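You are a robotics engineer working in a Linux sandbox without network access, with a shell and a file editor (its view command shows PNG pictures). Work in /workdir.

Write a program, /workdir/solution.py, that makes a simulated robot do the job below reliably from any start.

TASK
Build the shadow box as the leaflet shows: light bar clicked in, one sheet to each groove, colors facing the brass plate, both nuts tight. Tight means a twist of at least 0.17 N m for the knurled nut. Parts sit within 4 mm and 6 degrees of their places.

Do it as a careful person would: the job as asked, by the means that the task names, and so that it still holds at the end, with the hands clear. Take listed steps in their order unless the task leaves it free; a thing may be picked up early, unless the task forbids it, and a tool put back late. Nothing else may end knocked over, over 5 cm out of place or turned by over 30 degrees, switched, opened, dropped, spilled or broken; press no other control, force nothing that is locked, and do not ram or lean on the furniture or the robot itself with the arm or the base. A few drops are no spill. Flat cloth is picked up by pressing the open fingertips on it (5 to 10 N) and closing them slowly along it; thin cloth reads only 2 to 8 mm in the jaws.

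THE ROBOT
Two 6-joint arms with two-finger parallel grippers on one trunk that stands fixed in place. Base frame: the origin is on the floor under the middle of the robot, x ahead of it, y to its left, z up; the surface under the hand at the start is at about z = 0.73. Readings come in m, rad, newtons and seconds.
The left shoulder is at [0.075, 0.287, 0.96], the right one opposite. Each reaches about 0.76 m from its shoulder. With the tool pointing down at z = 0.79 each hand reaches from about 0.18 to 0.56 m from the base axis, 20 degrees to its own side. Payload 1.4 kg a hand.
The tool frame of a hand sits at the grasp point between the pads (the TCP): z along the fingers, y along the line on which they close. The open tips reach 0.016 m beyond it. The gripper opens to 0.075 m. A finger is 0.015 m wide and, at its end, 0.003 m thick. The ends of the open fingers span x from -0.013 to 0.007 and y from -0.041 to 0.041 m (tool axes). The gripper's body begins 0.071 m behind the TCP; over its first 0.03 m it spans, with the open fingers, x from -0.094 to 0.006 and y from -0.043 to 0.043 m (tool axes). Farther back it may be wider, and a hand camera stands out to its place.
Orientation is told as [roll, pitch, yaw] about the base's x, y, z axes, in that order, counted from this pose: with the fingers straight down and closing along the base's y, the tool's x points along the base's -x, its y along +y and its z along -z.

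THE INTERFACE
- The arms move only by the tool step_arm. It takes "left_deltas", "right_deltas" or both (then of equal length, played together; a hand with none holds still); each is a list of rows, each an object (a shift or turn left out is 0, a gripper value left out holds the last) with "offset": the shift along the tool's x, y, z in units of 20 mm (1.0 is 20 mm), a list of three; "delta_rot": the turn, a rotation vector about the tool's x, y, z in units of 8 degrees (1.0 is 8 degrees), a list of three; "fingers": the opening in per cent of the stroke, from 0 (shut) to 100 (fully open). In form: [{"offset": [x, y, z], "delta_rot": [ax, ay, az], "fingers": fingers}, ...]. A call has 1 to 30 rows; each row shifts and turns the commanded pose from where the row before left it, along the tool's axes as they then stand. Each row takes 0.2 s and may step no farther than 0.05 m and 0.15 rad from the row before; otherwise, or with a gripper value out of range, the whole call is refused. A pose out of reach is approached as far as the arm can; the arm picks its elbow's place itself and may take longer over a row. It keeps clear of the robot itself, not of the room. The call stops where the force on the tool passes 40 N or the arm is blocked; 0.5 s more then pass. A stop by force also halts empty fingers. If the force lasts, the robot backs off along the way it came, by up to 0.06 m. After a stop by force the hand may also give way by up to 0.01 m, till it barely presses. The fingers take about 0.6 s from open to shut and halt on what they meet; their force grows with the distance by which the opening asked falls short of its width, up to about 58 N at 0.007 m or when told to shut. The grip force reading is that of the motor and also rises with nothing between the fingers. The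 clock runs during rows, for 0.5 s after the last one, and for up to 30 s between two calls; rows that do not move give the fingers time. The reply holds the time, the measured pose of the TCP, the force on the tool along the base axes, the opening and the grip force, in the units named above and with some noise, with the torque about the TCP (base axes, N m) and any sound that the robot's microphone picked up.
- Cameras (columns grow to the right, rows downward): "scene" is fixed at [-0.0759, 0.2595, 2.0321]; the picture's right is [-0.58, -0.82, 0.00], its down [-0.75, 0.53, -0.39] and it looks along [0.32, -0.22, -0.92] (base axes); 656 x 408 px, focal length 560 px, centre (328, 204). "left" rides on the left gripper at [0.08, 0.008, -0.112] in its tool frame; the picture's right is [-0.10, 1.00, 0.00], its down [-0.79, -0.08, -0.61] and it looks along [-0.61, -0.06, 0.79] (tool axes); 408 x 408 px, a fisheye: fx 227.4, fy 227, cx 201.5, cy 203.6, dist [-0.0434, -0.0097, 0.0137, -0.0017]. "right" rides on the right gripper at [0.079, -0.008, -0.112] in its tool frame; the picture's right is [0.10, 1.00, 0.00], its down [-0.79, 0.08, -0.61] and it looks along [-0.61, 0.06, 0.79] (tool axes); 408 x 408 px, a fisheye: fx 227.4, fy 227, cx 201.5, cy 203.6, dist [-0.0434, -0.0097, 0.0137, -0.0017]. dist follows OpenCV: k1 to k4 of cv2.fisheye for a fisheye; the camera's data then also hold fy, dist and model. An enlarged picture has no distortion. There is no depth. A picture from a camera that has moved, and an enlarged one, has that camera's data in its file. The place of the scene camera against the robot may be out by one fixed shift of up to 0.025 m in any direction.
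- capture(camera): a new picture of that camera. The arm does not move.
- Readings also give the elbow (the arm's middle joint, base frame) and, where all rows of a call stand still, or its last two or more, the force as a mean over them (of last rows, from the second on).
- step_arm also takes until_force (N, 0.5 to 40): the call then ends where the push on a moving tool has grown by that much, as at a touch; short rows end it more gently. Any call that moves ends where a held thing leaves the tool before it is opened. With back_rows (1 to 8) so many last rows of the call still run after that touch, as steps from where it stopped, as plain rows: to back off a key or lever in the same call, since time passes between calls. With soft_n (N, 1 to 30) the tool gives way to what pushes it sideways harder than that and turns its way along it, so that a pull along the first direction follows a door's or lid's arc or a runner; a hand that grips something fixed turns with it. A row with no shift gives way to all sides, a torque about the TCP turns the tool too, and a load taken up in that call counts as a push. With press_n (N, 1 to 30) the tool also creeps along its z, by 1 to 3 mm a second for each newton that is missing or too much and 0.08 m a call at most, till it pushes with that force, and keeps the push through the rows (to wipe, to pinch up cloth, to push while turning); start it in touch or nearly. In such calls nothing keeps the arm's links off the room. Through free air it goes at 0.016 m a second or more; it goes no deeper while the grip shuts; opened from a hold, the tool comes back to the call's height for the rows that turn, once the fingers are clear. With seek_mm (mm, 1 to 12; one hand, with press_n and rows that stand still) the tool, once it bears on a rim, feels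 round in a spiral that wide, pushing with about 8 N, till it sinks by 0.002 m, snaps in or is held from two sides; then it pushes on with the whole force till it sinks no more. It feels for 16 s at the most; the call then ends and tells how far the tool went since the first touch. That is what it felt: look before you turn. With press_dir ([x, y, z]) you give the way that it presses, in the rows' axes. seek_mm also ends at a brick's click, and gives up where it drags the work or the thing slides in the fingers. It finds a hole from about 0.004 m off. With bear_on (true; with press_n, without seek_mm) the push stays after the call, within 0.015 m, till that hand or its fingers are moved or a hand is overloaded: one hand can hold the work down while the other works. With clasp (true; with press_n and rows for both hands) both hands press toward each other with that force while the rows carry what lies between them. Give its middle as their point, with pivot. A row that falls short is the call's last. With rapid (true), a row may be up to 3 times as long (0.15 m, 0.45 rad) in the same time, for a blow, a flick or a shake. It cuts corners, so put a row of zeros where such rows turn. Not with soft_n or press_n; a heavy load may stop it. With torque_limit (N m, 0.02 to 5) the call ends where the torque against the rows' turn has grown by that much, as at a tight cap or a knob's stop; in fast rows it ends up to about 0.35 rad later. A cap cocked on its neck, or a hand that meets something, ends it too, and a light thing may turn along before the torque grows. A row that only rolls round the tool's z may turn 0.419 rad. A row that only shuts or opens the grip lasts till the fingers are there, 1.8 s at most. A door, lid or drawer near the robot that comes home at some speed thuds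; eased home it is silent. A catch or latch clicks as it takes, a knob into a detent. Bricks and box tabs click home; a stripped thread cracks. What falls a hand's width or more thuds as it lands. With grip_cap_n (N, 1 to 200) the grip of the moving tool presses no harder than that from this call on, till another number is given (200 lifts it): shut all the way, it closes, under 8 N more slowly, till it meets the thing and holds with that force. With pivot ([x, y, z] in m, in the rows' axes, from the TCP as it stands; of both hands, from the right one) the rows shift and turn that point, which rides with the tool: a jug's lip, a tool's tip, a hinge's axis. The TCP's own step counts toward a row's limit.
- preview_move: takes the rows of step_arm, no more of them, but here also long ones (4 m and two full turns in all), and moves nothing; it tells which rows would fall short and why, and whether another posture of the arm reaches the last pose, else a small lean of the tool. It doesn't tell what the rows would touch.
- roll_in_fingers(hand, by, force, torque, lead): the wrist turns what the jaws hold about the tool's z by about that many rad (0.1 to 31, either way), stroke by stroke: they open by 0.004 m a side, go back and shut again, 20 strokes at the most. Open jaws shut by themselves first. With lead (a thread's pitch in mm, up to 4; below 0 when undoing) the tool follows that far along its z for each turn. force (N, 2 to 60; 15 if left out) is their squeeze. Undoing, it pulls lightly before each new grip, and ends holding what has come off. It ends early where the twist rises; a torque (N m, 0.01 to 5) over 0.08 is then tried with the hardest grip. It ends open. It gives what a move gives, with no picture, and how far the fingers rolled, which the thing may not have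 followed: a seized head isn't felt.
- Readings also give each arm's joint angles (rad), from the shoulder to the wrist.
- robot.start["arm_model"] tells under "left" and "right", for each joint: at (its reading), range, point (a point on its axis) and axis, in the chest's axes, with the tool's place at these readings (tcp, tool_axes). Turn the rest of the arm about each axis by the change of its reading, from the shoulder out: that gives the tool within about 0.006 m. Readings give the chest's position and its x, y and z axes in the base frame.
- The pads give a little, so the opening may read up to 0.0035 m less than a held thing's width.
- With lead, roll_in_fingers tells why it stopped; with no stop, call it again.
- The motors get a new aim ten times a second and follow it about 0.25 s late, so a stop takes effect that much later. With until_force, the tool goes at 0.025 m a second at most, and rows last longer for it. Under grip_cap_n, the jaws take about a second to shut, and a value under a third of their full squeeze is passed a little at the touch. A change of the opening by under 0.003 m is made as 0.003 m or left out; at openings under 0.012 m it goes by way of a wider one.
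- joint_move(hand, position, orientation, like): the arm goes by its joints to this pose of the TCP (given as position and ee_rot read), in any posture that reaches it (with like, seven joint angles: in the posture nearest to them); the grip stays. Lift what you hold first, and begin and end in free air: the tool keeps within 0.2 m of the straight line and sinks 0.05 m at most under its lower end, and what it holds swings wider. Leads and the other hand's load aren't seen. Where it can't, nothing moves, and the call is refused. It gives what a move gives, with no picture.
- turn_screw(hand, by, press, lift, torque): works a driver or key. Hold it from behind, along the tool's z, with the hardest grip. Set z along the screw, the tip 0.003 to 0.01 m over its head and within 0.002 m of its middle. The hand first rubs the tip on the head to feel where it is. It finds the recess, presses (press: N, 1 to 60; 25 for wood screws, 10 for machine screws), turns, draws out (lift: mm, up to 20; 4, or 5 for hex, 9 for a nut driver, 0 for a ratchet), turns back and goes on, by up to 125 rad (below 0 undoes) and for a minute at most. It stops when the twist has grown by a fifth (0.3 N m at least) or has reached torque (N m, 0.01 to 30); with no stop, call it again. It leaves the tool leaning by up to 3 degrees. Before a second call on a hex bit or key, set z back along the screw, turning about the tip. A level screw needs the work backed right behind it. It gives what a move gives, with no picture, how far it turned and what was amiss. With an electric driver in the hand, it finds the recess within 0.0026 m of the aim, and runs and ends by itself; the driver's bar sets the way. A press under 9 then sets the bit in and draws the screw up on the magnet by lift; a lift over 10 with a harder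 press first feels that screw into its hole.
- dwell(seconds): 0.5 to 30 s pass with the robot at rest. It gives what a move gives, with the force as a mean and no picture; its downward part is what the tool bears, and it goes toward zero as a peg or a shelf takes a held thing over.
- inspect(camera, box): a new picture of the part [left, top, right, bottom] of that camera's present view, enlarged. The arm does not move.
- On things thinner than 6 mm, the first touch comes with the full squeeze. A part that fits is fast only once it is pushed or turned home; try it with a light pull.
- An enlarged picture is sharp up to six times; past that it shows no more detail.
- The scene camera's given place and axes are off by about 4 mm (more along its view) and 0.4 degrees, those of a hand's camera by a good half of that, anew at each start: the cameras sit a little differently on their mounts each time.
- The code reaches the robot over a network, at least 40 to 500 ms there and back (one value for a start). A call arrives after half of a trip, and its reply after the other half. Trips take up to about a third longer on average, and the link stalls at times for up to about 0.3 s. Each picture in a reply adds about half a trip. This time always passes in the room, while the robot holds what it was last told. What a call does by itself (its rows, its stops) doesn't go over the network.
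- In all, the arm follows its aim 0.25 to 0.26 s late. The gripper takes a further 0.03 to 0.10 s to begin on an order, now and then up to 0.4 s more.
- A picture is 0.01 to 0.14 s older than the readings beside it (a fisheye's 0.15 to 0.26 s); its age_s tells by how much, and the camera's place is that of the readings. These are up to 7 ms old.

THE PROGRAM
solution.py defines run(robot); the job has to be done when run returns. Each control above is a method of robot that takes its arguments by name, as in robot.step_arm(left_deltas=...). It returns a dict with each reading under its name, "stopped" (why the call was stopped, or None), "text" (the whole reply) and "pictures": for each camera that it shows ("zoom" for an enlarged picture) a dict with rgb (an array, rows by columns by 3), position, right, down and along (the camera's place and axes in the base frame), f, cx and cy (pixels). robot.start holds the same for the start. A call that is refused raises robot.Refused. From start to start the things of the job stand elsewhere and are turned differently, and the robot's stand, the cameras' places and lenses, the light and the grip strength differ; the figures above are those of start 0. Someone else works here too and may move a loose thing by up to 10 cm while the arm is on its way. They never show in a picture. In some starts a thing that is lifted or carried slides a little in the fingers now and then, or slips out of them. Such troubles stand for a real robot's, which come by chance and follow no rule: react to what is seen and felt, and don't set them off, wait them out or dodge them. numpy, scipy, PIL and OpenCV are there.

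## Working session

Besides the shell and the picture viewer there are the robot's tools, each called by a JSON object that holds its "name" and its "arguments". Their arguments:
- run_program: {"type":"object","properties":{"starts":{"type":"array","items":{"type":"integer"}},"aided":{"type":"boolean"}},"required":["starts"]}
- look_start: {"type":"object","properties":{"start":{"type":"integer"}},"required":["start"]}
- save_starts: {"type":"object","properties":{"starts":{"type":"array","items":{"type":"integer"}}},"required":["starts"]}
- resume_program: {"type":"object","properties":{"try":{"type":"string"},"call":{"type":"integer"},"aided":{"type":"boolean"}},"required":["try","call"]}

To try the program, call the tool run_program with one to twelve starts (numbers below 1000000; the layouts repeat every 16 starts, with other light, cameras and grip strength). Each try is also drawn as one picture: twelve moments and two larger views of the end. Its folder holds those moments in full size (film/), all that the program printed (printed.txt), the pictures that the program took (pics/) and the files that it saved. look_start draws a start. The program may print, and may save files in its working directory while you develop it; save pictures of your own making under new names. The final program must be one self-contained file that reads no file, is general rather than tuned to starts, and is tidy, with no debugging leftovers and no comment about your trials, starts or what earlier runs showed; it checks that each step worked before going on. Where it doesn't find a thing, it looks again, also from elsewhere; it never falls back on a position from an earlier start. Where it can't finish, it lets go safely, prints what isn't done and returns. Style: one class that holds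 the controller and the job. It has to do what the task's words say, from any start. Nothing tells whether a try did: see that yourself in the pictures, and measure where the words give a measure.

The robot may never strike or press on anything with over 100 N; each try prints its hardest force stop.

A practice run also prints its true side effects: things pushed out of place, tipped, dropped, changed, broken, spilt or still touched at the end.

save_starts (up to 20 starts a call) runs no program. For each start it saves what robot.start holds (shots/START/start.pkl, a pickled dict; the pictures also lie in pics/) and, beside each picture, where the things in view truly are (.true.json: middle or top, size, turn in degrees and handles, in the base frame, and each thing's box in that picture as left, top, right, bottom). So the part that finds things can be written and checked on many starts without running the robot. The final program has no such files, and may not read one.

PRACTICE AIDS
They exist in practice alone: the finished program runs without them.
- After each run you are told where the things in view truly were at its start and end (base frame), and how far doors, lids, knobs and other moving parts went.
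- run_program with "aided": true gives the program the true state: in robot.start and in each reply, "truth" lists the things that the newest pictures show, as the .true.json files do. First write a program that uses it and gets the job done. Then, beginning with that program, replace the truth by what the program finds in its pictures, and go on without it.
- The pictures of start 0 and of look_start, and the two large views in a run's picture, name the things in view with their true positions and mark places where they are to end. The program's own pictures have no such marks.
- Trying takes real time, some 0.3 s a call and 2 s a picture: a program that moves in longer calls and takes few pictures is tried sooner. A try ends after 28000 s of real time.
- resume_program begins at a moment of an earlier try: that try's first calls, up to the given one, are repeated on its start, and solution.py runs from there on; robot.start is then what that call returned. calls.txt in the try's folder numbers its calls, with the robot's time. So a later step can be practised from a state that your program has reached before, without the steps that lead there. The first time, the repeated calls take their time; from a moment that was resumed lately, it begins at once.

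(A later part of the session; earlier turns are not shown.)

```bash
cd /workdir && cat src/a_math.py src/b_shapes.py src/d_filter.py
```

```text
"""Builds the shadow box with two arms and their hand cameras.

The arms' readings are several degrees off, so the program keeps a model of the scene: the
shape of every part, where it stands and how each arm errs. A Kalman filter fits that model
to the edges in each picture, and every move is aimed through it.
"""
from contextlib import suppress
from functools import lru_cache, partial
from itertools import chain as linked, islice, product, repeat
from types import SimpleNamespace

import cv2
import numpy as np
from scipy.optimize import linear_sum_assignment
from scipy.sparse.csgraph import dijkstra
from scipy.spatial import ConvexHull
from scipy.spatial.distance import cdist
from scipy.spatial.transform import Rotation

MM = 0.001
DEG = np.pi / 180
X, Y, Z = np.eye(3)
COMPASS = np.array([X, Y, -X, -Y])


# ---------------------------------------------------------------- rigid motions

def turn(vector):
    return cv2.Rodrigues(np.asarray(vector, float))[0]


def frame(position=(0, 0, 0), rotation=None):
    pose = np.eye(4)
    pose[:3, 3] = position
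    if rotation is not None:
        pose[:3, :3] = rotation
    return pose


def spot(x=0.0, y=0.0, z=0.0, yaw=0.0):
    return frame((x, y, z), turn(Z * yaw))


def spin(vector):
    return frame(rotation=turn(vector))


def inverse(pose):
    return frame(-pose[:3, :3].T @ pose[:3, 3], pose[:3, :3].T)


def carry(pose, points):
    return np.asarray(points) @ pose[:3, :3].T + pose[:3, 3]


def nudge(twist):
    return frame(twist[:3], turn(twist[3:]))


def twist_of(pose):
    return np.r_[pose[:3, 3], Rotation.from_matrix(pose[:3, :3]).as_rotvec()]


def adjoint(pose):
    """Maps a small motion in a frame's own axes to the same motion about the base origin."""
    rotation, matrix = pose[:3, :3], np.zeros((6, 6))
    matrix[:3, :3] = matrix[3:, 3:] = rotation
    matrix[:3, 3:] = np.cross(pose[:3, 3], rotation.T).T
    return matrix


def between(first, second, share):
    step = twist_of(inverse(first) @ second)
    return first @ nudge(step * share)


def lifted(pose, height):
    return spot(z=height) @ pose


def heading(pose):
    return np.arctan2(pose[1, 0], pose[0, 0])


def wrap(angle):
    return (angle + np.pi) % (2 * np.pi) - np.pi


def fan(yaw, width):
    """Directions about a given one (all in degrees), the nearest first."""
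    return yaw + np.array(sorted(range(-width, width + 1, 15), key=abs))


def unit(vectors):
    return vectors / (np.linalg.norm(vectors, axis=-1, keepdims=True) + 1e-12)


def outside(points, low, high):
    """Distance from a box, below zero within it."""
    gaps = np.maximum(low - points, points - high)
    return np.sqrt((gaps.clip(0) ** 2).sum(-1)) + gaps.max(-1).clip(None, 0)


# ---------------------------------------------------------------- the arms

HANDS = {"left": 1, "right": -1}
OTHER = {"left": "right", "right": "left"}
TIP = np.array([0.0, 0.0, 0.016])
DOWN = np.diag([-1.0, 1.0, -1.0])
SHOULDER = np.array([0.06, 0.3, 0.96])
SHOULDER_OUT, UPPER_ARM, WRIST = 0.02, 0.264, 0.074
FOREARM, ELBOW_BEND = np.hypot(0.245, 0.06), np.arctan2(0.06, 0.245)
TCP_FROM_WRIST = np.array([0.044, 0.0, 0.1663])
JOINT_LOW = np.array([-2.583, -1.536, ELBOW_BEND + 0.15, -1.536, 0.035, -2.059])
JOINT_HIGH = np.array([3.019, 2.059, 3.054, 1.536, 3.107, 2.059])
LINK_MASS = np.array([1.2, 1.0, 0.4, 0.4, 0.7])
STIFFNESS = np.array([80, 80, 80, 10, 10, 10])
FRICTION = np.array([0.004, 0.0005, 0.002, 0.0065, 0.007, 0.006])
FRICTION_PER_TORQUE = np.array([0, 0.0017, 0.0017, 0, 0, 0])


def pointing(yaw=0.0, tilt=0.0, lean=0.0):
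    """Tool axes: fingers down, tilted away from the camera's side, leant, then turned."""
    return turn(Z * yaw) @ turn(X * lean) @ turn(-Y * tilt) @ DOWN


def pinch(point, *angles):
    """The tool's pose with its fingertips at a point (millimetres)."""
    return frame(np.array(point) * MM, pointing(*angles)) @ frame(-TIP)


def about_tips(vector):
    return frame(TIP) @ spin(vector) @ frame(-TIP)


def shoulder(hand):
    return SHOULDER * [1, HANDS[hand], 1]


def chain(hand, joints):
    """A point on each joint's axis, the axes, and the tool's pose."""
    side = HANDS[hand]
    base = turn(-Z * side * joints[0])
    out, across = base[:, 0], base[:, 1]
    fore = joints[1] + joints[2] - ELBOW_BEND
    wrist = base @ turn(Y * (joints[1:4].sum() - np.pi))
    tool = wrist @ turn(X * side * (joints[4] - np.pi / 2)) @ turn(Z * side * joints[5]) @ DOWN
    links = [shoulder(hand), SHOULDER_OUT * out,
             UPPER_ARM * (np.sin(joints[1]) * out + np.cos(joints[1]) * Z),
             FOREARM * (np.sin(fore) * out + np.cos(fore) * Z), -WRIST * wrist[:, 2], np.zeros(3)]
    points = np.cumsum(links, axis=0)
    axes = np.array([-side * Z, across, across, across, side * wrist[:, 0], -side * tool[:, 2]])
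    return points, axes, frame(points[5] + tool @ TCP_FROM_WRIST, tool)


def solve(hand, pose):
    """Joint angles for a tool pose; past full stretch the elbow's angle tells by how much."""
    side = HANDS[hand]
    centre = carry(pose, -TCP_FROM_WRIST) - shoulder(hand)
    azimuth = np.arctan2(centre[1], centre[0])
    m = turn(-Z * azimuth) @ pose[:3, :3] @ DOWN
    pitch, swing = np.arctan2(m[0, 2], m[2, 2]), -np.arcsin(np.clip(m[1, 2], -1, 1))
    out = np.hypot(centre[0], centre[1]) - SHOULDER_OUT + WRIST * np.sin(pitch)
    up = centre[2] + WRIST * np.cos(pitch)
    cosine = (out ** 2 + up ** 2 - UPPER_ARM ** 2 - FOREARM ** 2) / (2 * UPPER_ARM * FOREARM)
    elbow = np.arccos(max(cosine, -1)) if cosine <= 1 else 1 - cosine
    lift = np.arctan2(out, up) - np.arctan2(FOREARM * np.sin(elbow),
                                            UPPER_ARM + FOREARM * np.cos(elbow))
    elbow += ELBOW_BEND
    return np.array([-side * azimuth, lift, elbow, pitch + np.pi - lift - elbow,
                     side * swing + np.pi / 2, side * np.arctan2(m[1, 0], m[1, 1])])


def arm_points(hand, joints):
    points = chain(hand, joints)[0]
    return np.linspace(points[1:4], points[2:5], 6)[1:].reshape(-1, 3)


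def joint_room(joints):
    """Angle left to the nearest joint limit; below zero the posture is out of reach."""
    room = np.minimum(joints - JOINT_LOW, JOINT_HIGH - joints)
    room[2] /= 2
    return room.min()


def strain(postures):
    """What it costs to take these postures: about one at a joint's limit, soon less within it."""
    return np.exp(-min(map(joint_room, postures)) / (4 * DEG))


def gravity_torques(points, axes, tool):
    centres = np.array([(points[1] + points[2]) / 2, (points[2] + points[3]) / 2, points[4],
                        points[4], carry(tool, [-0.04, 0, -0.1])])
    masses = 9.8 * LINK_MASS * (np.arange(1, 6) >= np.arange(6)[:, None])
    moments = masses @ centres - masses.sum(1)[:, None] * points
    return axes[:, 1] * moments[:, 0] - axes[:, 0] * moments[:, 1]


def screws(hand, joints):
    """How each joint shifts and turns the tool."""
    points, axes, tool = chain(hand, joints)
    return np.c_[np.cross(axes, tool[:3, 3] - points), axes].T


def lag_terms(hand, joints, way, anchor):
    """How far joints lag their aim: by friction, the aim's offset, own weight and the load."""
    points, axes, tool = chain(hand, joints)
    torques, motions = gravity_torques(points, axes, tool), screws(hand, joints)
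    friction = np.diag(way * (FRICTION + FRICTION_PER_TORQUE * abs(torques)))
    offset = np.linalg.solve(motions.T @ motions + 1e-4 * np.eye(6), motions.T)
    return np.c_[friction, offset @ adjoint(frame(anchor - tool[:3, 3])),
                 np.diag(torques / STIFFNESS)[:, 1:3], motions[2] / STIFFNESS]



# ---------------------------------------------------------------- shapes (millimetres)

def solid(points, tone=0, edges=True):
    """A convex piece. Its tone tells if its outline is darker (-1) than what lies behind."""
    hull = ConvexHull(np.array(points, float) * MM, qhull_options="Qt")
    piece = SimpleNamespace(hulls=[hull], edges=[])
    for face, other in enumerate(hull.neighbors if edges else []):
        for k in np.flatnonzero(other > face):
            first, second = hull.equations[face, :3], hull.equations[other[k], :3]
            if first @ second < 0.9999:
                ends = hull.points[np.delete(hull.simplices[face], k)]
                piece.edges.append([*ends.ravel(), *first, *second, first @ second > 0.85, tone])
    return piece


def block(xs, ys, zs, **kind):
    return solid(list(product(xs, ys, zs)), **kind)


def ring(x, y, z, radius, count=24):
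    angles = np.arange(count) * 2 * np.pi / count
    return [(x + radius * np.cos(a), y + radius * np.sin(a), z) for a in angles]


def rod(x, y, radius, low, high, count=24, **kind):
    return solid(ring(x, y, low, radius, count) + ring(x, y, high, radius, count), **kind)


def lines(points, normal, closed=True):
    """Edges that lie in a face: the rim of a slot, the border of a print."""
    points = np.array(points, float) * MM
    pairs = list(zip(points, np.roll(points, -1, axis=0)))[:None if closed else -1]
    return SimpleNamespace(hulls=[], edges=[[*a, *b, *normal, *normal, False, 0] for a, b in pairs])


def rectangle(xs, ys, z):
    return lines([(xs[0], ys[0], z), (xs[1], ys[0], z), (xs[1], ys[1], z), (xs[0], ys[1], z)], Z)


def skin(hulls, spacing=9 * MM):
    """Points spread over the faces of convex pieces."""
    points = []
    for a, b, c in np.vstack([hull.points[hull.simplices] for hull in hulls]):
        count = int(1.5 * np.linalg.norm([b - a, c - b, a - c], axis=1).max() / spacing) + 1
        i, j = np.triu_indices(count + 1)
        points.append(a + np.outer(j, b - a) / count + np.outer(i, c - b) / count)
    points = np.vstack(points)
    spaced = points[np.unique(np.round(points / spacing), axis=0, return_index=True)[1]]
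    return np.vstack([spaced] + [hull.points[hull.vertices] for hull in hulls])


def shape(*pieces, width=0, colour=None, fallen=()):
    """Edges to be seen, planes that hide, boxes to keep clear of, and the ways it may rest."""
    hulls = [hull for piece in pieces for hull in piece.hulls]
    corners = np.vstack([hull.points[hull.vertices] for hull in hulls])
    along = Y if np.ptp(corners[:, 1]) > np.ptp(corners[:, 0]) + MM else X
    rests = [spin(along * angle * DEG) for angle in (0, *fallen)]
    rests = [frame(-carry(rest, corners.mean(0)) * (1, 1, 0) * (k > 0)
                   - Z * carry(rest, corners)[:, 2].min()) @ rest for k, rest in enumerate(rests)]
    return SimpleNamespace(edges=np.array([e for piece in pieces for e in piece.edges], float),
                           planes=[np.unique(hull.equations.round(7), axis=0) for hull in hulls],
                           boxes=np.array([(hull.min_bound, hull.max_bound) for hull in hulls]),
                           corners=corners, skin=skin(hulls), along=along, rests=rests,
                           width=width * MM, colour=colour)


def both(size):
    return -size, size


def plinth_shape():
    pieces = [block(both(112), both(62), (0, 26), tone=-1), rectangle(both(60.4), (30.45, 39.55), 26),
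              lines([(x, -62.6, z) for x, z in ((-35, 6), (35, 6), (35, 20), (-35, 20))], -Y)]
    for s in both(1):
        pieces += [rectangle((s * 71, s * 85.5), both(50.25), 26), 
                   solid([p for z, r in ((25, 3), (164.5, 3), (167, 1.5)) for p in ring(s * 99, 0, z, r, 16)])]
    return shape(*pieces, width=22.5, colour=WALNUT)


def side_shape():
    body = block(both(7), both(50), (0, 132), tone=-1)
    body.edges = [e for e in body.edges if min(e[0], e[3]) < 0 or min(e[2], e[5]) < MM]
    teeth, grooves = [(7, -50, 132)], []
    for y in np.arange(-3, 4) * 14:
        teeth += [(7, y - 3.8, 132), (-1, y - 3.8, 132), (-1, y + 3.8, 132), (7, y + 3.8, 132)]
        wall = [(3.8, 132), (1.75, 123), (1.75, 17)]
        grooves.append(lines([(7, y - w, z) for w, z in wall] + [(7, y + w, z) for w, z in wall[::-1]],
                             X, closed=False))
    return shape(body, *grooves, lines(teeth + [(7, 50, 132)], Z, closed=False), width=14,
                 colour=WALNUT, fallen=both(90))


def bar_shape():
    places = (np.arange(8) - 3.5) * 14.3
    lamps = [rectangle((x - 2.63, x + 2.63), both(2.63), 18.2) for x in places]
    return shape(block(both(60), both(4.3), (0, 18)), *lamps, width=8.6, colour=WHITE, fallen=[90])


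def lid_shape():
    holes = [lines(ring(x, 0, 12, 3.5, 12), Z) for x in both(99)]
    return shape(block(both(112), both(62), (0, 12), tone=-1), rod(0, 0, 11, 24, 36, edges=False),
                 *holes, width=22, colour=WALNUT)


def nut_shape():
    return shape(rod(0, 0, 11.2, 4, 14), rod(0, 0, 6.5, 0, 5, 12), lines(ring(0, 0, 14, 3.3, 12), Z),
                 width=22.4, colour=BRASS, fallen=[90])


def tray_shape(sheet_racks, side_racks=()):
    pieces = []
    for s in both(1):
        for inset in (0, 3.8):
            pieces += [lines([(s * (130 - inset), y, 12) for y in both(152)], Z, closed=False),
                       lines([(x, s * (160 - inset), 12) for x in both(122)], Z, closed=False)]
        pieces += [block((s * 130, s * 126), both(160), (0, 12), edges=False),
                   block(both(130), (s * 160, s * 156), (0, 12), edges=False)]
        pieces += [block((x - 55, x + 55), (y + s * 1.8, y + s * 8.2), (5, 24)) for x, y in sheet_racks]
        pieces += [block((x + s * 8, x + s * 14.3), (y - 35, y + 35), (5, 21)) for x, y in side_racks]
    return shape(block(both(126), both(156), (0, 5), edges=False), *pieces, width=3.8)


@lru_cache(maxsize=None)
def hand_shape(gap):
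    """Fingers, rails, motor and camera in the tool frame, for an opening in millimetres."""
    pieces = [block((-95, 8), both(44), (-95, -62), edges=False),
              rod(-44, 0, 30, -200, -93, 8, edges=False),
              block((-14, 72), both(13), (-127, -116), edges=False)]
    sections = [(16, -4.5, 3), (-10, -30, 8), (-32, -52, 19), (-53, -97, 31), (-68, -97, 31)]
    for s, pair in product(both(1), zip(sections, sections[1:])):
        pieces.append(solid([(x, s * (gap / 2 + y), z) for z, back, thick in pair
                             for x in (back, 7) for y in (0, thick)], edges=False))
    for s, ends in product(both(1), FINGER_OUTLINE):
        pieces.append(lines([(x, s * (gap / 2 + y), z) for x, y, z in ends], X, closed=False))
    form = shape(*pieces, block((72, 104), both(20), (-137, -105), edges=False))
    form.planes.pop()
    return form


def edge_pinches(half, height, yaw=0):
    """Grasps of a plate by its faces, along its foot and its upright edges."""
    spots = [(s * (half - 12), z, 90 * s) for s in both(1) for z in np.linspace(15, height - 25, 4)]
    spots += [(x, 12, 180) for x in np.linspace(20 - half, half - 20, 3)]
    return [spot(yaw=yaw) @ spot(x * MM, 0, z * MM) @ spin(Y * (angle + skew) * DEG) @ pinch(0 * Z, way)
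            for x, z, angle in spots for skew in (-50, -25, 0, 25, 50) for way in (0, np.pi)]


def room_between(first, second, pose):
    """The least gap between two shapes, the second at a pose in the frame of the first."""
< truncated lines 365-454 >
...), ("right", WOOD_TRAY, WOOD_RACKS)):
            self.put(TRAYS[hand], spot(0.39, 0.3 * HANDS[hand], TABLE, -np.pi / 2), spread(), form=form)
            for name, rack in zip(RACKED[hand], racks):
                self.put(name, spot(*np.array(rack) * MM, TRAY_FLOOR),
                         spread(2, 0.5, 0.2, 2.5, 0.1, 0.5), TRAYS[hand], SHEET)
        for hand, rack in zip(HANDS, SIDE_RACKS):
            self.put(hand + " side", spot(*np.array(rack) * MM, TRAY_FLOOR),
                     spread(1, 3, 0.2, 0.2, 1.5, 1), "paper tray", SIDE)
        for name, form in LOOSE.items():
            self.put(name, spot(z=TRAY_FLOOR), spread(), "wood tray", form)
        self.missing, self.strayed, self.toppled = {*BASES, *LOOSE}, set(), set()

    def note(self, reply):
        """Takes in the readings; the farther an arm has gone, the less its last sight holds."""
        self.reply = reply
        for hand, arm in self.arms.items():
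            angles = Rotation.from_euler("xyz", reply[hand + "_ee_rot"]).as_matrix()
            arm.read = frame(reply[hand + "_position"], angles @ DOWN)
            arm.gap = reply[hand + "_finger_gap"]
            arm.force = np.array(reply[hand + "_force"])
            joints = solve(hand, arm.read)
            if arm.joints is not None:
                self.fade(arm, np.exp(-0.01 - np.linalg.norm(joints - arm.joints) / 0.8))
            arm.joints = joints

    def fade(self, arm, kept):
        rest = np.arange(30)[REST] + arm.index
        arm.errors[REST] *= kept
        self.covariance[rest] *= kept
        self.covariance[:, rest] *= kept
        self.covariance[rest, rest] += REST_SPREAD ** 2 * (1 - kept ** 2)

    @staticmethod
    def given_camera(picture):
        axes = np.array([picture["right"], picture["down"], picture["along"]]).T
        return frame(picture["position"], Rotation.from_matrix(axes).as_matrix())

    def put(self, name, pose, doubt, parent=None, form=None):
        """Enters a part anew, at a pose in its parent's frame: a part, a hand or the room."""
        if name not in self.parts:
            self.parts[name] = SimpleNamespace(index=len(self.covariance), form=form)
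            self.covariance = np.pad(self.covariance, (0, 6))
        part = self.parts[name]
        part.pose, part.parent = pose, parent
        own = np.arange(6) + part.index
        self.covariance[own] = self.covariance[:, own] = 0
        self.covariance[own, own] = doubt ** 2

    def loosen(self, name, doubt):
        """Adds doubt to a part's pose: in its own axes, or in the tool's if it is held."""
        part = self.parts[name]
        modes = adjoint(inverse(part.pose) if part.parent in HANDS else np.eye(4)) * doubt
        own = slice(part.index, part.index + 6)
        self.covariance[own, own] += modes @ modes.T

    def true_tool(self, hand, joints):
        """Where the tool truly is at these readings, and how that follows from the errors."""
        arm, base = self.arms[hand], frame(shoulder(hand))
        torques = gravity_torques(*chain(hand, joints))
        points, axes, tool = chain(hand, joints + arm.errors[ZERO] + arm.errors[SAG] * torques)
        tool = base @ nudge(arm.errors[BASE]) @ inverse(base) @ tool @ nudge(arm.errors[REST])
        slopes = np.zeros((6, len(self.covariance)))
        own = slopes[:, arm.index:arm.index + 30]
        own[:, ZERO] = np.c_[np.cross(points, axes), axes].T
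        own[:, SAG] = own[:, ZERO] * torques
        own[:, BASE], own[:, REST] = adjoint(base), adjoint(tool)
        return tool, slopes

    def locate(self, name):
        """Pose of a part or a tool in the room, with its slopes along the filter's state."""
        if name is None:
            return np.eye(4), np.zeros((6, len(self.covariance)))
        if name in self.arms:
            return self.true_tool(name, self.arms[name].joints)
        part = self.parts[name]
        pose, slopes = self.locate(part.parent)
        pose = pose @ part.pose
        slopes[:, part.index:part.index + 6] = adjoint(pose)
        return pose, slopes

    def where(self, name):
        return self.locate(name)[0]

    def camera(self, hand):
        arm = self.arms[hand]
        pose, slopes = self.locate(hand)
        pose = pose @ arm.mount @ nudge(arm.errors[MOUNT])
        slopes[:, arm.index:arm.index + 30][:, MOUNT] = adjoint(pose)
        return pose, slopes

    def state(self):
        return ({hand: arm.errors.copy() for hand, arm in self.arms.items()},
                {name: part.pose for name, part in self.parts.items()})

    def set_state(self, state, change):
        for hand, arm in self.arms.items():
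            arm.errors = state[0][hand] + change[arm.index:arm.index + 30]
        for name, part in self.parts.items():
            part.pose = state[1][name] @ nudge(change[part.index:part.index + 6])

    # ------------------------------------------------------------ seeing

    def photo(self, hand, points=None, margin=8):
        """A picture from a hand, enlarged about these points if any are given."""
        if points is None:
            picture = self.robot.capture(camera=hand)["pictures"][hand]
        else:
            lens = self.lenses[hand]
            pixels = project(lens, carry(inverse(self.camera(hand)[0]), points))
            size = np.array(lens["rgb"].shape[1::-1])
            pixels = pixels.clip(0.08 * size, 0.92 * size)
            middle = (pixels.min(0) + pixels.max(0)) / 2
            half = np.maximum(np.ptp(pixels, axis=0) / 2 + margin, 30)
            box = np.r_[middle - half, middle + half].clip(*np.outer((0.04, 0.96), np.tile(size, 2)))
            picture = self.robot.inspect(camera=hand, box=[int(v) for v in box])["pictures"]["zoom"]
        return self.develop(hand, picture)

    def develop(self, hand, picture):
        smooth = cv2.GaussianBlur(picture["rgb"].astype(np.float32), (0, 0), 0.6)
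        grain = np.median(np.linalg.norm(smooth[:, 1:] - smooth[:, :-1], axis=2))
        return dict(picture, hand=hand, smooth=smooth, grain=0.5 * grain + 0.3)

    def in_sight(self, points, eye, gone=None):
        """Which points no part and no hand hides."""
        seen = np.ones(len(points), bool)
        for name, form in self.things().items():
            back = inverse(self.where(name))
            own, own_eye = carry(back, points), carry(back, eye)
            for planes in form.planes * (name != gone):
                seen[seen] = ~screened(own[seen], own_eye, planes)
        return seen

    def marks_on(self, picture, names):
        """Points along the parts' edges, and how surely the picture should show each."""
        camera = self.camera(picture["hand"])[0]
        found = []
        for number, name in enumerate(names):
            pose, edges = self.where(name), self.things()[name].edges
            to_camera = inverse(camera) @ pose
            rays = unit(inverse(to_camera)[:3, 3] - edges[:, :3])
            facing = np.c_[(edges[:, 6:9] * rays).sum(1), (edges[:, 9:12] * rays).sum(1)]
            outline = facing.prod(1) < 0
            shown = outline | (facing.min(1) > 0) & (edges[:, 12] == 0)
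            ends = project(picture, carry(to_camera, edges[:, :6].reshape(-1, 2, 3)))
            lengths = np.linalg.norm(ends[:, 1] - ends[:, 0], axis=1)
            counts = np.round(np.minimum(lengths / 5, 150) + 0.15).astype(int) * shown
            which = np.repeat(np.arange(len(edges)), counts)
            share = (np.arange(len(which)) - (np.cumsum(counts) - counts)[which] + 0.5) / counts[which]
            edges, course = edges[which], edges[which, 3:6] - edges[which, :3]
            own = edges[:, :3] + share[:, None] * course
            found.append(np.c_[carry(pose, own), own, unit(course), edges[:, 6:9] + edges[:, 9:12],
                               edges[:, 13] * outline[which], np.full(len(own), number)])
        table = np.vstack(found)
        ahead = carry(inverse(camera), table[:, :3])
        table = table[in_picture(picture, project(picture, ahead)) & (ahead[:, 2] > 0.01)]
        table = table[self.in_sight(table[:, :3], camera[:3, 3])]
        return SimpleNamespace(own=table[:, 3:6], course=table[:, 6:9], outward=table[:, 9:12],
                               tone=table[:, 12], part=table[:, 13].astype(int), names=names,
                               due=np.where(behind_trunk(table[:, :3], camera[:3, 3]), 0.35, 1))

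    def lay(self, picture, marks):
        """Lays the marks over the picture; slopes tells how the state shifts them crosswise."""
        camera, camera_slopes = self.camera(picture["hand"])
        count = len(marks.own)
        marks.pixels, marks.normals = np.zeros((2, count, 2))
        marks.tones, marks.scales = np.zeros((2, count))
        marks.slopes = np.zeros((count, len(self.covariance)))
        for number, name in enumerate(marks.names):
            mine = marks.part == number
            pose, slopes = self.locate(name)
            points = carry(pose, marks.own[mine])
            pixels = project(picture, carry(inverse(camera), points))
            flow = np.stack([project(picture, carry(inverse(camera), points + 1e-5 * axis)) - pixels
                             for axis in np.eye(3)], axis=2) / 1e-5
            normals = unit(np.einsum("nij,nj->ni", flow, marks.course[mine] @ pose[:3, :3].T))
            normals = normals[:, ::-1] * (-1, 1)
            pull = np.einsum("ni,nij->nj", normals, flow)
            outward = (pull * (marks.outward[mine] @ pose[:3, :3].T)).sum(1)
            marks.pixels[mine], marks.normals[mine] = pixels, normals
            marks.tones[mine] = marks.tone[mine] * np.sign(outward)
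            marks.scales[mine] = np.linalg.norm(pull, axis=1)
            marks.slopes[mine] = np.c_[pull, np.cross(points, pull)] @ (slopes - camera_slopes)

    def match(self, picture, names):
        """Fits the named parts to a picture and returns the fit, without taking it over."""
        start, change = self.state(), np.zeros(len(self.covariance))
        values, vectors = np.linalg.eigh(self.covariance)
        root = vectors * np.sqrt(values.clip(0))
        fit = SimpleNamespace(start=start, change=change, covariance=self.covariance, quality=0.0,
                              first=0.0, likeness=0.0, evidence=-np.inf, count=0, surprise=0.0)
        marks = self.marks_on(picture, names)
        if len(marks.own) < 30:
            return fit
        self.lay(picture, marks)
        modes = marks.slopes @ root
        reach = int(min(3 * np.sqrt((modes ** 2).sum(1).max()) + 4, 90))
        _, sizes, ways = np.linalg.svd(modes, full_matrices=False)
        ways = ways[sizes > 0.5 * np.sqrt(len(modes))][:8]
        white = np.zeros(len(root))
        if len(ways):
            few = slice(None, None, len(modes) // 500 + 1)
            strength = edge_profiles(picture, marks, reach)[0]
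            white = likeliest_shift(strength[few], modes[few] @ ways.T, self.rng) @ ways
        for number, slack in enumerate((3.0, 2.0, 1.5, 1.0, 1.0)):
            self.set_state(start, root @ white)
            if number in (0, 2):
                marks = self.marks_on(picture, names)
            if len(marks.own) < 30:
                self.set_state(start, change)
                return fit
            self.lay(picture, marks)
            noise = np.hypot(0.35, 0.12 * MM * marks.scales)
            offsets, strength = nearest_edges(*edge_profiles(picture, marks, 7), 1.5 * slack * noise[:, None] / 0.5)
            modes, step = marks.slopes @ root, np.zeros(len(root))
            for _ in range(3):
                misses = (offsets - modes @ step) / (slack * noise)
                weights = strength / (1 + misses ** 2 / 2) ** 2 / (2.5 * noise) ** 2
                information = np.eye(len(root)) + modes.T @ (modes * weights[:, None])
                step = np.linalg.solve(information, modes.T @ (weights * offsets) - white)
            white = white + step
        misses = (offsets - modes @ step) / noise
        marks.hits = np.minimum(2 * strength, 1) * np.exp(-misses ** 2 / 4.5)
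        fit.change, fit.covariance = root @ white, root @ np.linalg.solve(information, root.T)
        fit.first = shown_share(marks, marks.part == 0, 2, 4)
        fit.quality = min(shown_share(marks, marks.part >= 0), fit.first,
                          shown_share(marks, marks.part > 0, 10, 10) + 0.1)
        fit.likeness = min(fit.quality, all_round(marks))
        fit.evidence = (marks.hits - 0.4 * marks.due).sum()
        fit.count, fit.surprise = len(misses), np.linalg.norm(white)
        fit.marks = marks
        self.set_state(start, change)
        return fit

    def adopt(self, fit):
        self.set_state(fit.start, fit.change)
        self.covariance = (fit.covariance + fit.covariance.T) / 2

    def match_astray(self, picture, names, strays=(), swing=0):
        """Like match, but for an arm and parts that are farther off, or a load that has swung."""
        state, covariance = self.state(), self.covariance.copy()
        own = np.arange(30) + self.arms[picture["hand"]].index
        self.covariance[own, own] += ARM_STRAY ** 2
        for name, doubt in strays:
            self.loosen(name, doubt)
        if swing:
            part = self.parts[names[0]]
            part.pose = about_tips(Y * swing * DEG) @ part.pose
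        fit = self.match(picture, names)
        self.set_state(state, 0 * fit.change)
        self.covariance = covariance
        return fit

    def see(self, picture, *names, strays=()):
        """Updates the model if the named parts are in a picture; strays tell how they may be off."""
        best = self.match(picture, names)
        held = bool(strays) and names[0] in self.load("left") + self.load("right")
        guesses = [([], 0)] + [([stray], 0) for stray in strays]
        guesses += [(strays[:1], way * swing) for swing in (7, 14, 21, 28) * held for way in both(1)]
        for stray, swing in guesses:
            if best.first < SURE if swing else best.quality < CLEAR:
                fit = self.match_astray(picture, names, stray, swing)
                best = fit if fit.quality > best.quality + 0.05 else best
        if best.quality >= FOUND:
            self.adopt(best)
        return best.quality >= FOUND

    def outline(self, name, margin=0.0):
        corners = carry(self.where(name), self.parts[name].form.corners)
        return np.vstack(corners + margin * COMPASS[:, None])

    def look(self, hand, *names, about=None, strays=()):
        """Takes an enlarged picture of parts and tells if they were found in it."""
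        picture = self.photo(hand, self.outline(names[0], 0.015) if about is None else about)
        return self.see(picture, *names, strays=strays)

    def sight_fingers(self, hand):
        """The fingertips show how the camera sits on its mount."""
        self.grip(hand, 0.03)
        self.look(hand, hand, about=carry(self.where(hand), [(0, -0.025, 0.016), (0, 0.025, -0.02)]))
```

```bash
cd /workdir && sed -n 108,180p src/b_shapes.py; sed -n 1,45p src/d_filter.py; cat src/c_vision.py
```

```text
    return shape(rod(0, 0, 11.2, 4, 14), rod(0, 0, 6.5, 0, 5, 12), lines(ring(0, 0, 14, 3.3, 12), Z),
                 width=22.4, colour=BRASS, fallen=[90])


def tray_shape(sheet_racks, side_racks=()):
    pieces = []
    for s in both(1):
        for inset in (0, 3.8):
            pieces += [lines([(s * (130 - inset), y, 12) for y in both(152)], Z, closed=False),
                       lines([(x, s * (160 - inset), 12) for x in both(122)], Z, closed=False)]
        pieces += [block((s * 130, s * 126), both(160), (0, 12), edges=False),
                   block(both(130), (s * 160, s * 156), (0, 12), edges=False)]
        pieces += [block((x - 55, x + 55), (y + s * 1.8, y + s * 8.2), (5, 24)) for x, y in sheet_racks]
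        pieces += [block((x + s * 8, x + s * 14.3), (y - 35, y + 35), (5, 21)) for x, y in side_racks]
    return shape(block(both(126), both(156), (0, 5), edges=False), *pieces, width=3.8)


@lru_cache(maxsize=None)
def hand_shape(gap):
    """Fingers, rails, motor and camera in the tool frame, for an opening in millimetres."""
    pieces = [block((-95, 8), both(44), (-95, -62), edges=False),
              rod(-44, 0, 30, -200, -93, 8, edges=False),
              block((-14, 72), both(13), (-127, -116), edges=False)]
    sections = [(16, -4.5, 3), (-10, -30, 8), (-32, -52, 19), (-53, -97, 31), (-68, -97, 31)]
    for s, pair in product(both(1), zip(sections, sections[1:])):
        pieces.append(solid([(x, s * (gap / 2 + y), z) for z, back, thick in pair
                             for x in (back, 7) for y in (0, thick)], edges=False))
    for s, ends in product(both(1), FINGER_OUTLINE):
        pieces.append(lines([(x, s * (gap / 2 + y), z) for x, y, z in ends], X, closed=False))
    form = shape(*pieces, block((72, 104), both(20), (-137, -105), edges=False))
    form.planes.pop()
    return form


def edge_pinches(half, height, yaw=0):
    """Grasps of a plate by its faces, along its foot and its upright edges."""
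    spots = [(s * (half - 12), z, 90 * s) for s in both(1) for z in np.linspace(15, height - 25, 4)]
    spots += [(x, 12, 180) for x in np.linspace(20 - half, half - 20, 3)]
    return [spot(yaw=yaw) @ spot(x * MM, 0, z * MM) @ spin(Y * (angle + skew) * DEG) @ pinch(0 * Z, way)
            for x, z, angle in spots for skew in (-50, -25, 0, 25, 50) for way in (0, np.pi)]


def room_between(first, second, pose):
    """The least gap between two shapes, the second at a pose in the frame of the first."""
    return min((carry(motion, form.skin) @ planes[:, :3].T + planes[:, 3]).max(1).min()
               for form, other, motion in ((second, first, pose), (first, second, inverse(pose)))
               for planes in other.planes)


FINGER_OUTLINE = [((7, 1, 15.1), (7, 2.6, 15.1)), ((7, 3.35, 12), (7, 6, -3)),
                  ((-4.1, 0, 16), (-19.9, 0, -3))]
WALNUT, BRASS, WHITE = (108, 79, 65), (220, 190, 80), (300, 295, 270)
PAPER_RACKS = [(-38, y) for y in (-124, -62, 0, 62, 124)]
SIDE_RACKS = [(95, -75), (95, 75)]
WOOD_RACKS = [(0, 78), (0, 128)]
PLINTH, SIDE, BAR, LID, NUT = plinth_shape(), side_shape(), bar_shape(), lid_shape(), nut_shape()
SHEET = shape(block(both(76.4), both(1.2), (0, 112)), width=2.4)
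SHEET_BORDER = MM * np.array([(x, -1.2, z) for x in range(-70, 71, 10) for z in range(67, 108, 10)
                              if abs(x) == 70 or z == 107])
# The sheets with their colours, in the order of their grooves from the back.
SHEETS = {"back board": (190, 160, 55), "moon": (105, 135, 165), "fir": (75, 118, 85),
          "squirrel": (115, 60, 55), "cat": (172, 105, 60), "rabbit": (45, 45, 45),
          "front pane": (200, 195, 185)}
TRAYS = {"left": "paper tray", "right": "wood tray"}
RACKED = {"left": list(SHEETS)[1:-1], "right": ["back board", "front pane"]}
NUTS = {"left": "left nut", "right": "right nut"}
BASES = ["paper tray", "wood tray", "plinth"]
LOOSE = {"lid": LID, "light bar": BAR, "right nut": NUT, "left nut": NUT}
PAPER_TRAY, WOOD_TRAY = tray_shape(PAPER_RACKS, SIDE_RACKS), tray_shape(WOOD_RACKS)
TABLE, TRAY_FLOOR, LID_TOP, SHELF_FRONT = 0.73, 5 * MM, 152 * MM, 0.16
# The shelf that the arms stand on, and their shoulders.
TRUNK = shape(block((-300, SHELF_FRONT / MM), both(440), (790, 875)),
              *[rod(60, y, 55, 875, 1000, 8) for y in both(300)])

# ---------------------------------------------------------------- the job

# An arm's errors: joint zeros, sag per N m, its base, its camera's mount, and what is left.
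ZERO, SAG, BASE, MOUNT, REST = (slice(6 * k, 6 * k + 6) for k in range(5))
REST_SPREAD = np.repeat([0.7 * MM, 0.2 * DEG], 3)
ARM_SPREAD = np.r_[np.array([1, 1, 1, 2.5, 2.5, 2.5]) * DEG,
                   np.array([0.01, 0.1, 0.15, 0.6, 0.6, 0.01]) * DEG,
                   np.repeat([5 * MM, 0.6 * DEG], 3), np.repeat([2 * MM, 0.25 * DEG], 3), REST_SPREAD]
ARM_STRAY = ARM_SPREAD * np.repeat([0.1, 0.1, 0.1, 0, 2], 6)
# What makes an arm lag its aim, in the order of lag_terms.
OFFSET, WEIGHT = slice(6, 12), slice(14, 15)
LAG_SPREAD = np.r_[np.full(6, 0.3), np.repeat([1.5 * MM, 0.25 * DEG], 3), 0.04, 0.04, 0.5]
LAG_DRIFT = np.r_[np.full(6, 0.02), np.repeat([0.5 * MM, 0.1 * DEG], 3), 0.005, 0.005, 0.02]
# The shares of a shape's edges that a picture has to show: to follow it, and to find it anew.
FOUND, LIKELY, SURE, CLEAR = 0.48, 0.56, 0.7, 0.75
# A nut's pitch, the twist that makes it tight, what the joints add to that, and the push on it.
PITCH, TIGHT, WRIST_FRICTION, BEARING = 1 * MM, 0.17, 0.16, 10
AIM_SCATTER = np.repeat([0.5 * MM, 0.13 * DEG], 3)


def spread(x=0.05, y=0.05, z=0.05, roll=0.02, pitch=0.02, yaw=0.02):
    """Standard deviations of a pose, from millimetres and degrees."""
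    return np.array([x * MM, y * MM, z * MM, roll * DEG, pitch * DEG, yaw * DEG])


class Setback(Exception):
    """A step has not worked; lost names the parts that may not be where they are thought to be."""

    def __init__(self, message, *lost):
        super().__init__(message)
        self.lost = lost


class ShadowBoxJob:
    def __init__(self, robot):
        self.robot = robot
        self.rng = np.random.default_rng(0)
        self.parts = {}
        self.furniture = {"table": [(-1, -2, 0), (2, 2, TABLE)],
                          "shelf": TRUNK.boxes[0],
                          "trunk": [(-0.3, -0.2, 0), (0.02, 0.2, 2)],
                          "chest": [(-0.3, -0.12, 0), (0.07, 0.12, 2)]}
        self.slid = dict.fromkeys(HANDS, 0.0)
        self.arms = {hand: SimpleNamespace(index=30 * k, errors=np.zeros(30), joints=None)

# ---------------------------------------------------------------- pictures

def project(picture, points):
    """Pixels of points given in the camera's frame."""
    if "dist" in picture:
        radius = np.hypot(points[..., 0], points[..., 1]) + 1e-12
        angle = np.arctan2(radius, points[..., 2])
        scale = angle * np.polyval([*picture["dist"][::-1], 1], angle ** 2) / radius
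    else:
        scale = 1 / np.maximum(points[..., 2], 1e-6)
    focal = picture["f"], picture.get("fy", picture["f"])
    return points[..., :2] * scale[..., None] * focal + (picture["cx"], picture["cy"])


def in_picture(picture, pixels, border=3):
    size = np.array(picture["rgb"].shape[1::-1])
    inside = ((pixels > border) & (pixels < size - border)).all(-1)
    if "dist" in picture:
        inside &= np.linalg.norm(pixels - size / 2, axis=-1) < 0.53 * size[0]
    return inside


def pick(image, pixels):
    grid = (pixels - 0.5).astype(np.float32)
    return cv2.remap(image, grid[..., 0], grid[..., 1], cv2.INTER_LINEAR,
                     borderMode=cv2.BORDER_REPLICATE)


def tint(colours):
    """Colours as points that lie the closer together the more alike they look."""
    red, green, blue = np.moveaxis(np.asarray(colours, np.float32), -1, 0)
    total = red + green + blue + 30
    return np.stack([(red - green) / total, (green - blue) / total, 0.08 * np.log(total)], axis=-1)


def likeness(colours, wanted):
    tolerance = 0.035 + 0.2 * np.linalg.norm(tint(wanted)[:2])
    return np.exp(-0.5 * ((tint(colours) - tint(wanted)) ** 2).sum(-1) / tolerance ** 2)


def edge_fields(view):
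    """For eight courses, how clearly an edge of that course passes near each pixel."""
    slopes = np.stack([cv2.Sobel(view, -1, 0, 1), cv2.Sobel(view, -1, 1, 0)], axis=-1) / 4
    brightness = view.mean(2) + 30
    fields = []
    for angle in np.arange(8) * np.pi / 8:
        across = slopes @ np.float32([-np.sin(angle), np.cos(angle)])
        along = slopes @ np.float32([np.cos(angle), np.sin(angle)])
        contrast = (np.linalg.norm(across, axis=2) - 2 * np.linalg.norm(along, axis=2)) / brightness
        contrast = cv2.GaussianBlur(contrast, (0, 0), 1).clip(0)
        field = cv2.dilate(contrast / (contrast + 0.08), np.ones((3, 3)))
        fields.append(cv2.GaussianBlur(field, (0, 0), 1))
    return [field - 0.5 * cv2.blur(field, (25, 25)) for field in fields]


def template(form, rest):
    """A resting shape from above: marks on its edges, their courses, spots on it and round it."""
    edges = form.edges[(form.edges[:, 6:12].reshape(-1, 2, 3) @ rest[2, :3]).max(1) > 0.99]
    starts, ends = carry(rest, edges[:, :3]), carry(rest, edges[:, 3:6])
    run = np.r_[0, np.cumsum(np.linalg.norm(ends - starts, axis=1))]
    places = np.interp((np.arange(120) + 0.5) / 120 * run[-1], run, range(len(run)))
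    which = places.astype(int)
    courses = (ends - starts)[which]
    marks = starts[which] + (places - which)[:, None] * courses
    top, half = Z * np.median(marks[:, 2]), np.ptp(marks, axis=0) / 2
    spots = top + half * [(x, y, 0) for x in np.linspace(-0.7, 0.7, 6) for y in both(0.4)]
    rim = COMPASS * (half + 7 * MM)
    halo = [top + rim[k] + np.outer(np.linspace(-0.4, 0.4, 5), rim[k - 1]) for k in range(4)]
    return marks, np.arctan2(courses[:, 1], courses[:, 0]), spots, halo


def screened(points, eye, planes):
    """Which points a convex piece hides from the eye."""
    start = points @ planes[:, :3].T + planes[:, 3] + 0.25 * MM
    slope = planes[:, :3] @ eye + planes[:, 3] + 0.25 * MM - start
    share = -start / np.where(abs(slope) < 1e-12, 1e-12, slope)
    enters = np.where(slope < 0, share, 0).max(1, initial=0)
    leaves = np.where(slope >= 0, share, 1).min(1, initial=1)
    return enters < leaves


def behind_trunk(points, eye):
    return np.any([screened(points, eye, planes) for planes in TRUNK.planes], axis=0)


def edge_profiles(picture, marks, reach):
    """Strength (0 to 1) and slope of colour steps across each mark, at half-pixel steps."""
    steps = np.arange(-2 * reach - 1, 2 * reach + 2) / 2
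    across = marks.pixels[:, None] + steps[:, None] * marks.normals[:, None]
    along = marks.normals[:, None, ::-1] * (-1.5, 1.5)
    strips = [pick(picture["smooth"], across + k * along) for k in (-1, 0, 1)]
    strip = sum(strips) / 3
    change = strip[:, 2:] - strip[:, :-2]
    slope = np.linalg.norm(change, axis=2)
    askew = np.linalg.norm(strips[2] - strips[0], axis=2)[:, 1:-1] / 3
    contrast = (slope - askew - picture["grain"]) / (strip[:, 1:-1].mean(2) + 30)
    strength = np.clip(contrast / 0.07, 0, None)
    strength = strength / (1 + strength)
    strength[change.sum(2) * marks.tones[:, None] > 0] *= 0.3
    peak = np.zeros_like(slope, bool)
    peak[:, 1:-1] = (slope[:, 1:-1] >= slope[:, 2:]) & (slope[:, 1:-1] > slope[:, :-2])
    return strength * peak * in_picture(picture, across[:, 1:-1], 1), slope


def nearest_edges(strength, slope, spread):
    """Distance to the likeliest edge across each mark, and that edge's strength."""
    steps = (np.arange(strength.shape[1]) - strength.shape[1] // 2) / 2
    best = (strength * np.exp(-0.5 * (steps / spread) ** 2)).argmax(1).clip(1, len(steps) - 2)
    rows = np.arange(len(best))
    before, middle, after = (slope[rows, best + k] for k in (-1, 0, 1))
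    shift = (before - after) / np.minimum(2 * (before - 2 * middle + after), -1e-6)
    return steps[best] + shift.clip(-0.5, 0.5) / 2, strength[rows, best]


def shown_share(marks, which, hits=0.0, count=0.5):
    """The share of some marks that lie on edges, with so many hits in so many taken for granted."""
    due = np.maximum(marks.due, marks.hits)
    return (marks.hits[which].sum() + hits) / (due[which].sum() + count)


def all_round(marks):
    """How well the marks lie on edges, with each of the four sides counted alike."""
    outward = np.sign((marks.normals * (marks.pixels - marks.pixels.mean(0))).sum(1))
    angles = np.arctan2(*marks.normals.T * outward)
    sides = np.round((angles - np.angle(np.exp(2j * angles).sum()) / 2) / (np.pi / 2)) % 4
    return np.mean([shown_share(marks, sides == k) for k in range(4)])


def likeliest_shift(strength, modes, rng):
    """Anneals a swarm over the uncertain directions; modes holds pixels per sigma."""
    sizes = np.sqrt((modes ** 2).mean(0))
    swarm = rng.normal(size=(1500, len(sizes))) * 1.3
    swarm[0] = 0
    middle, rows = strength.shape[1] // 2, np.arange(len(strength)) * strength.shape[1]
    blur = max(sizes[0] / 2.5, 1.2)
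    while True:
        width = int(4 * blur) + 1
        field = strength.copy()
        for k in range(1, width):
            fade = np.exp(-0.5 * (k / 2 / blur) ** 2)
            np.maximum(field[:, k:], strength[:, :-k] * fade, out=field[:, k:])
            np.maximum(field[:, :-k], strength[:, k:] * fade, out=field[:, :-k])
        cells = (swarm @ modes.T * 2 + middle + 0.5).astype(int).clip(0, 2 * middle)
        scores = field.ravel()[cells + rows].mean(1) - 0.002 * (swarm ** 2).sum(1)
        elite = swarm[np.argsort(-scores)[:100]]
        if blur < 0.8:
            return elite[0]
        swarm = np.repeat(elite, 12, axis=0)
        swarm += rng.normal(size=swarm.shape) * np.minimum(0.5 * blur / sizes, 0.6)
        swarm[:100] = elite
        blur /= 1.3
```

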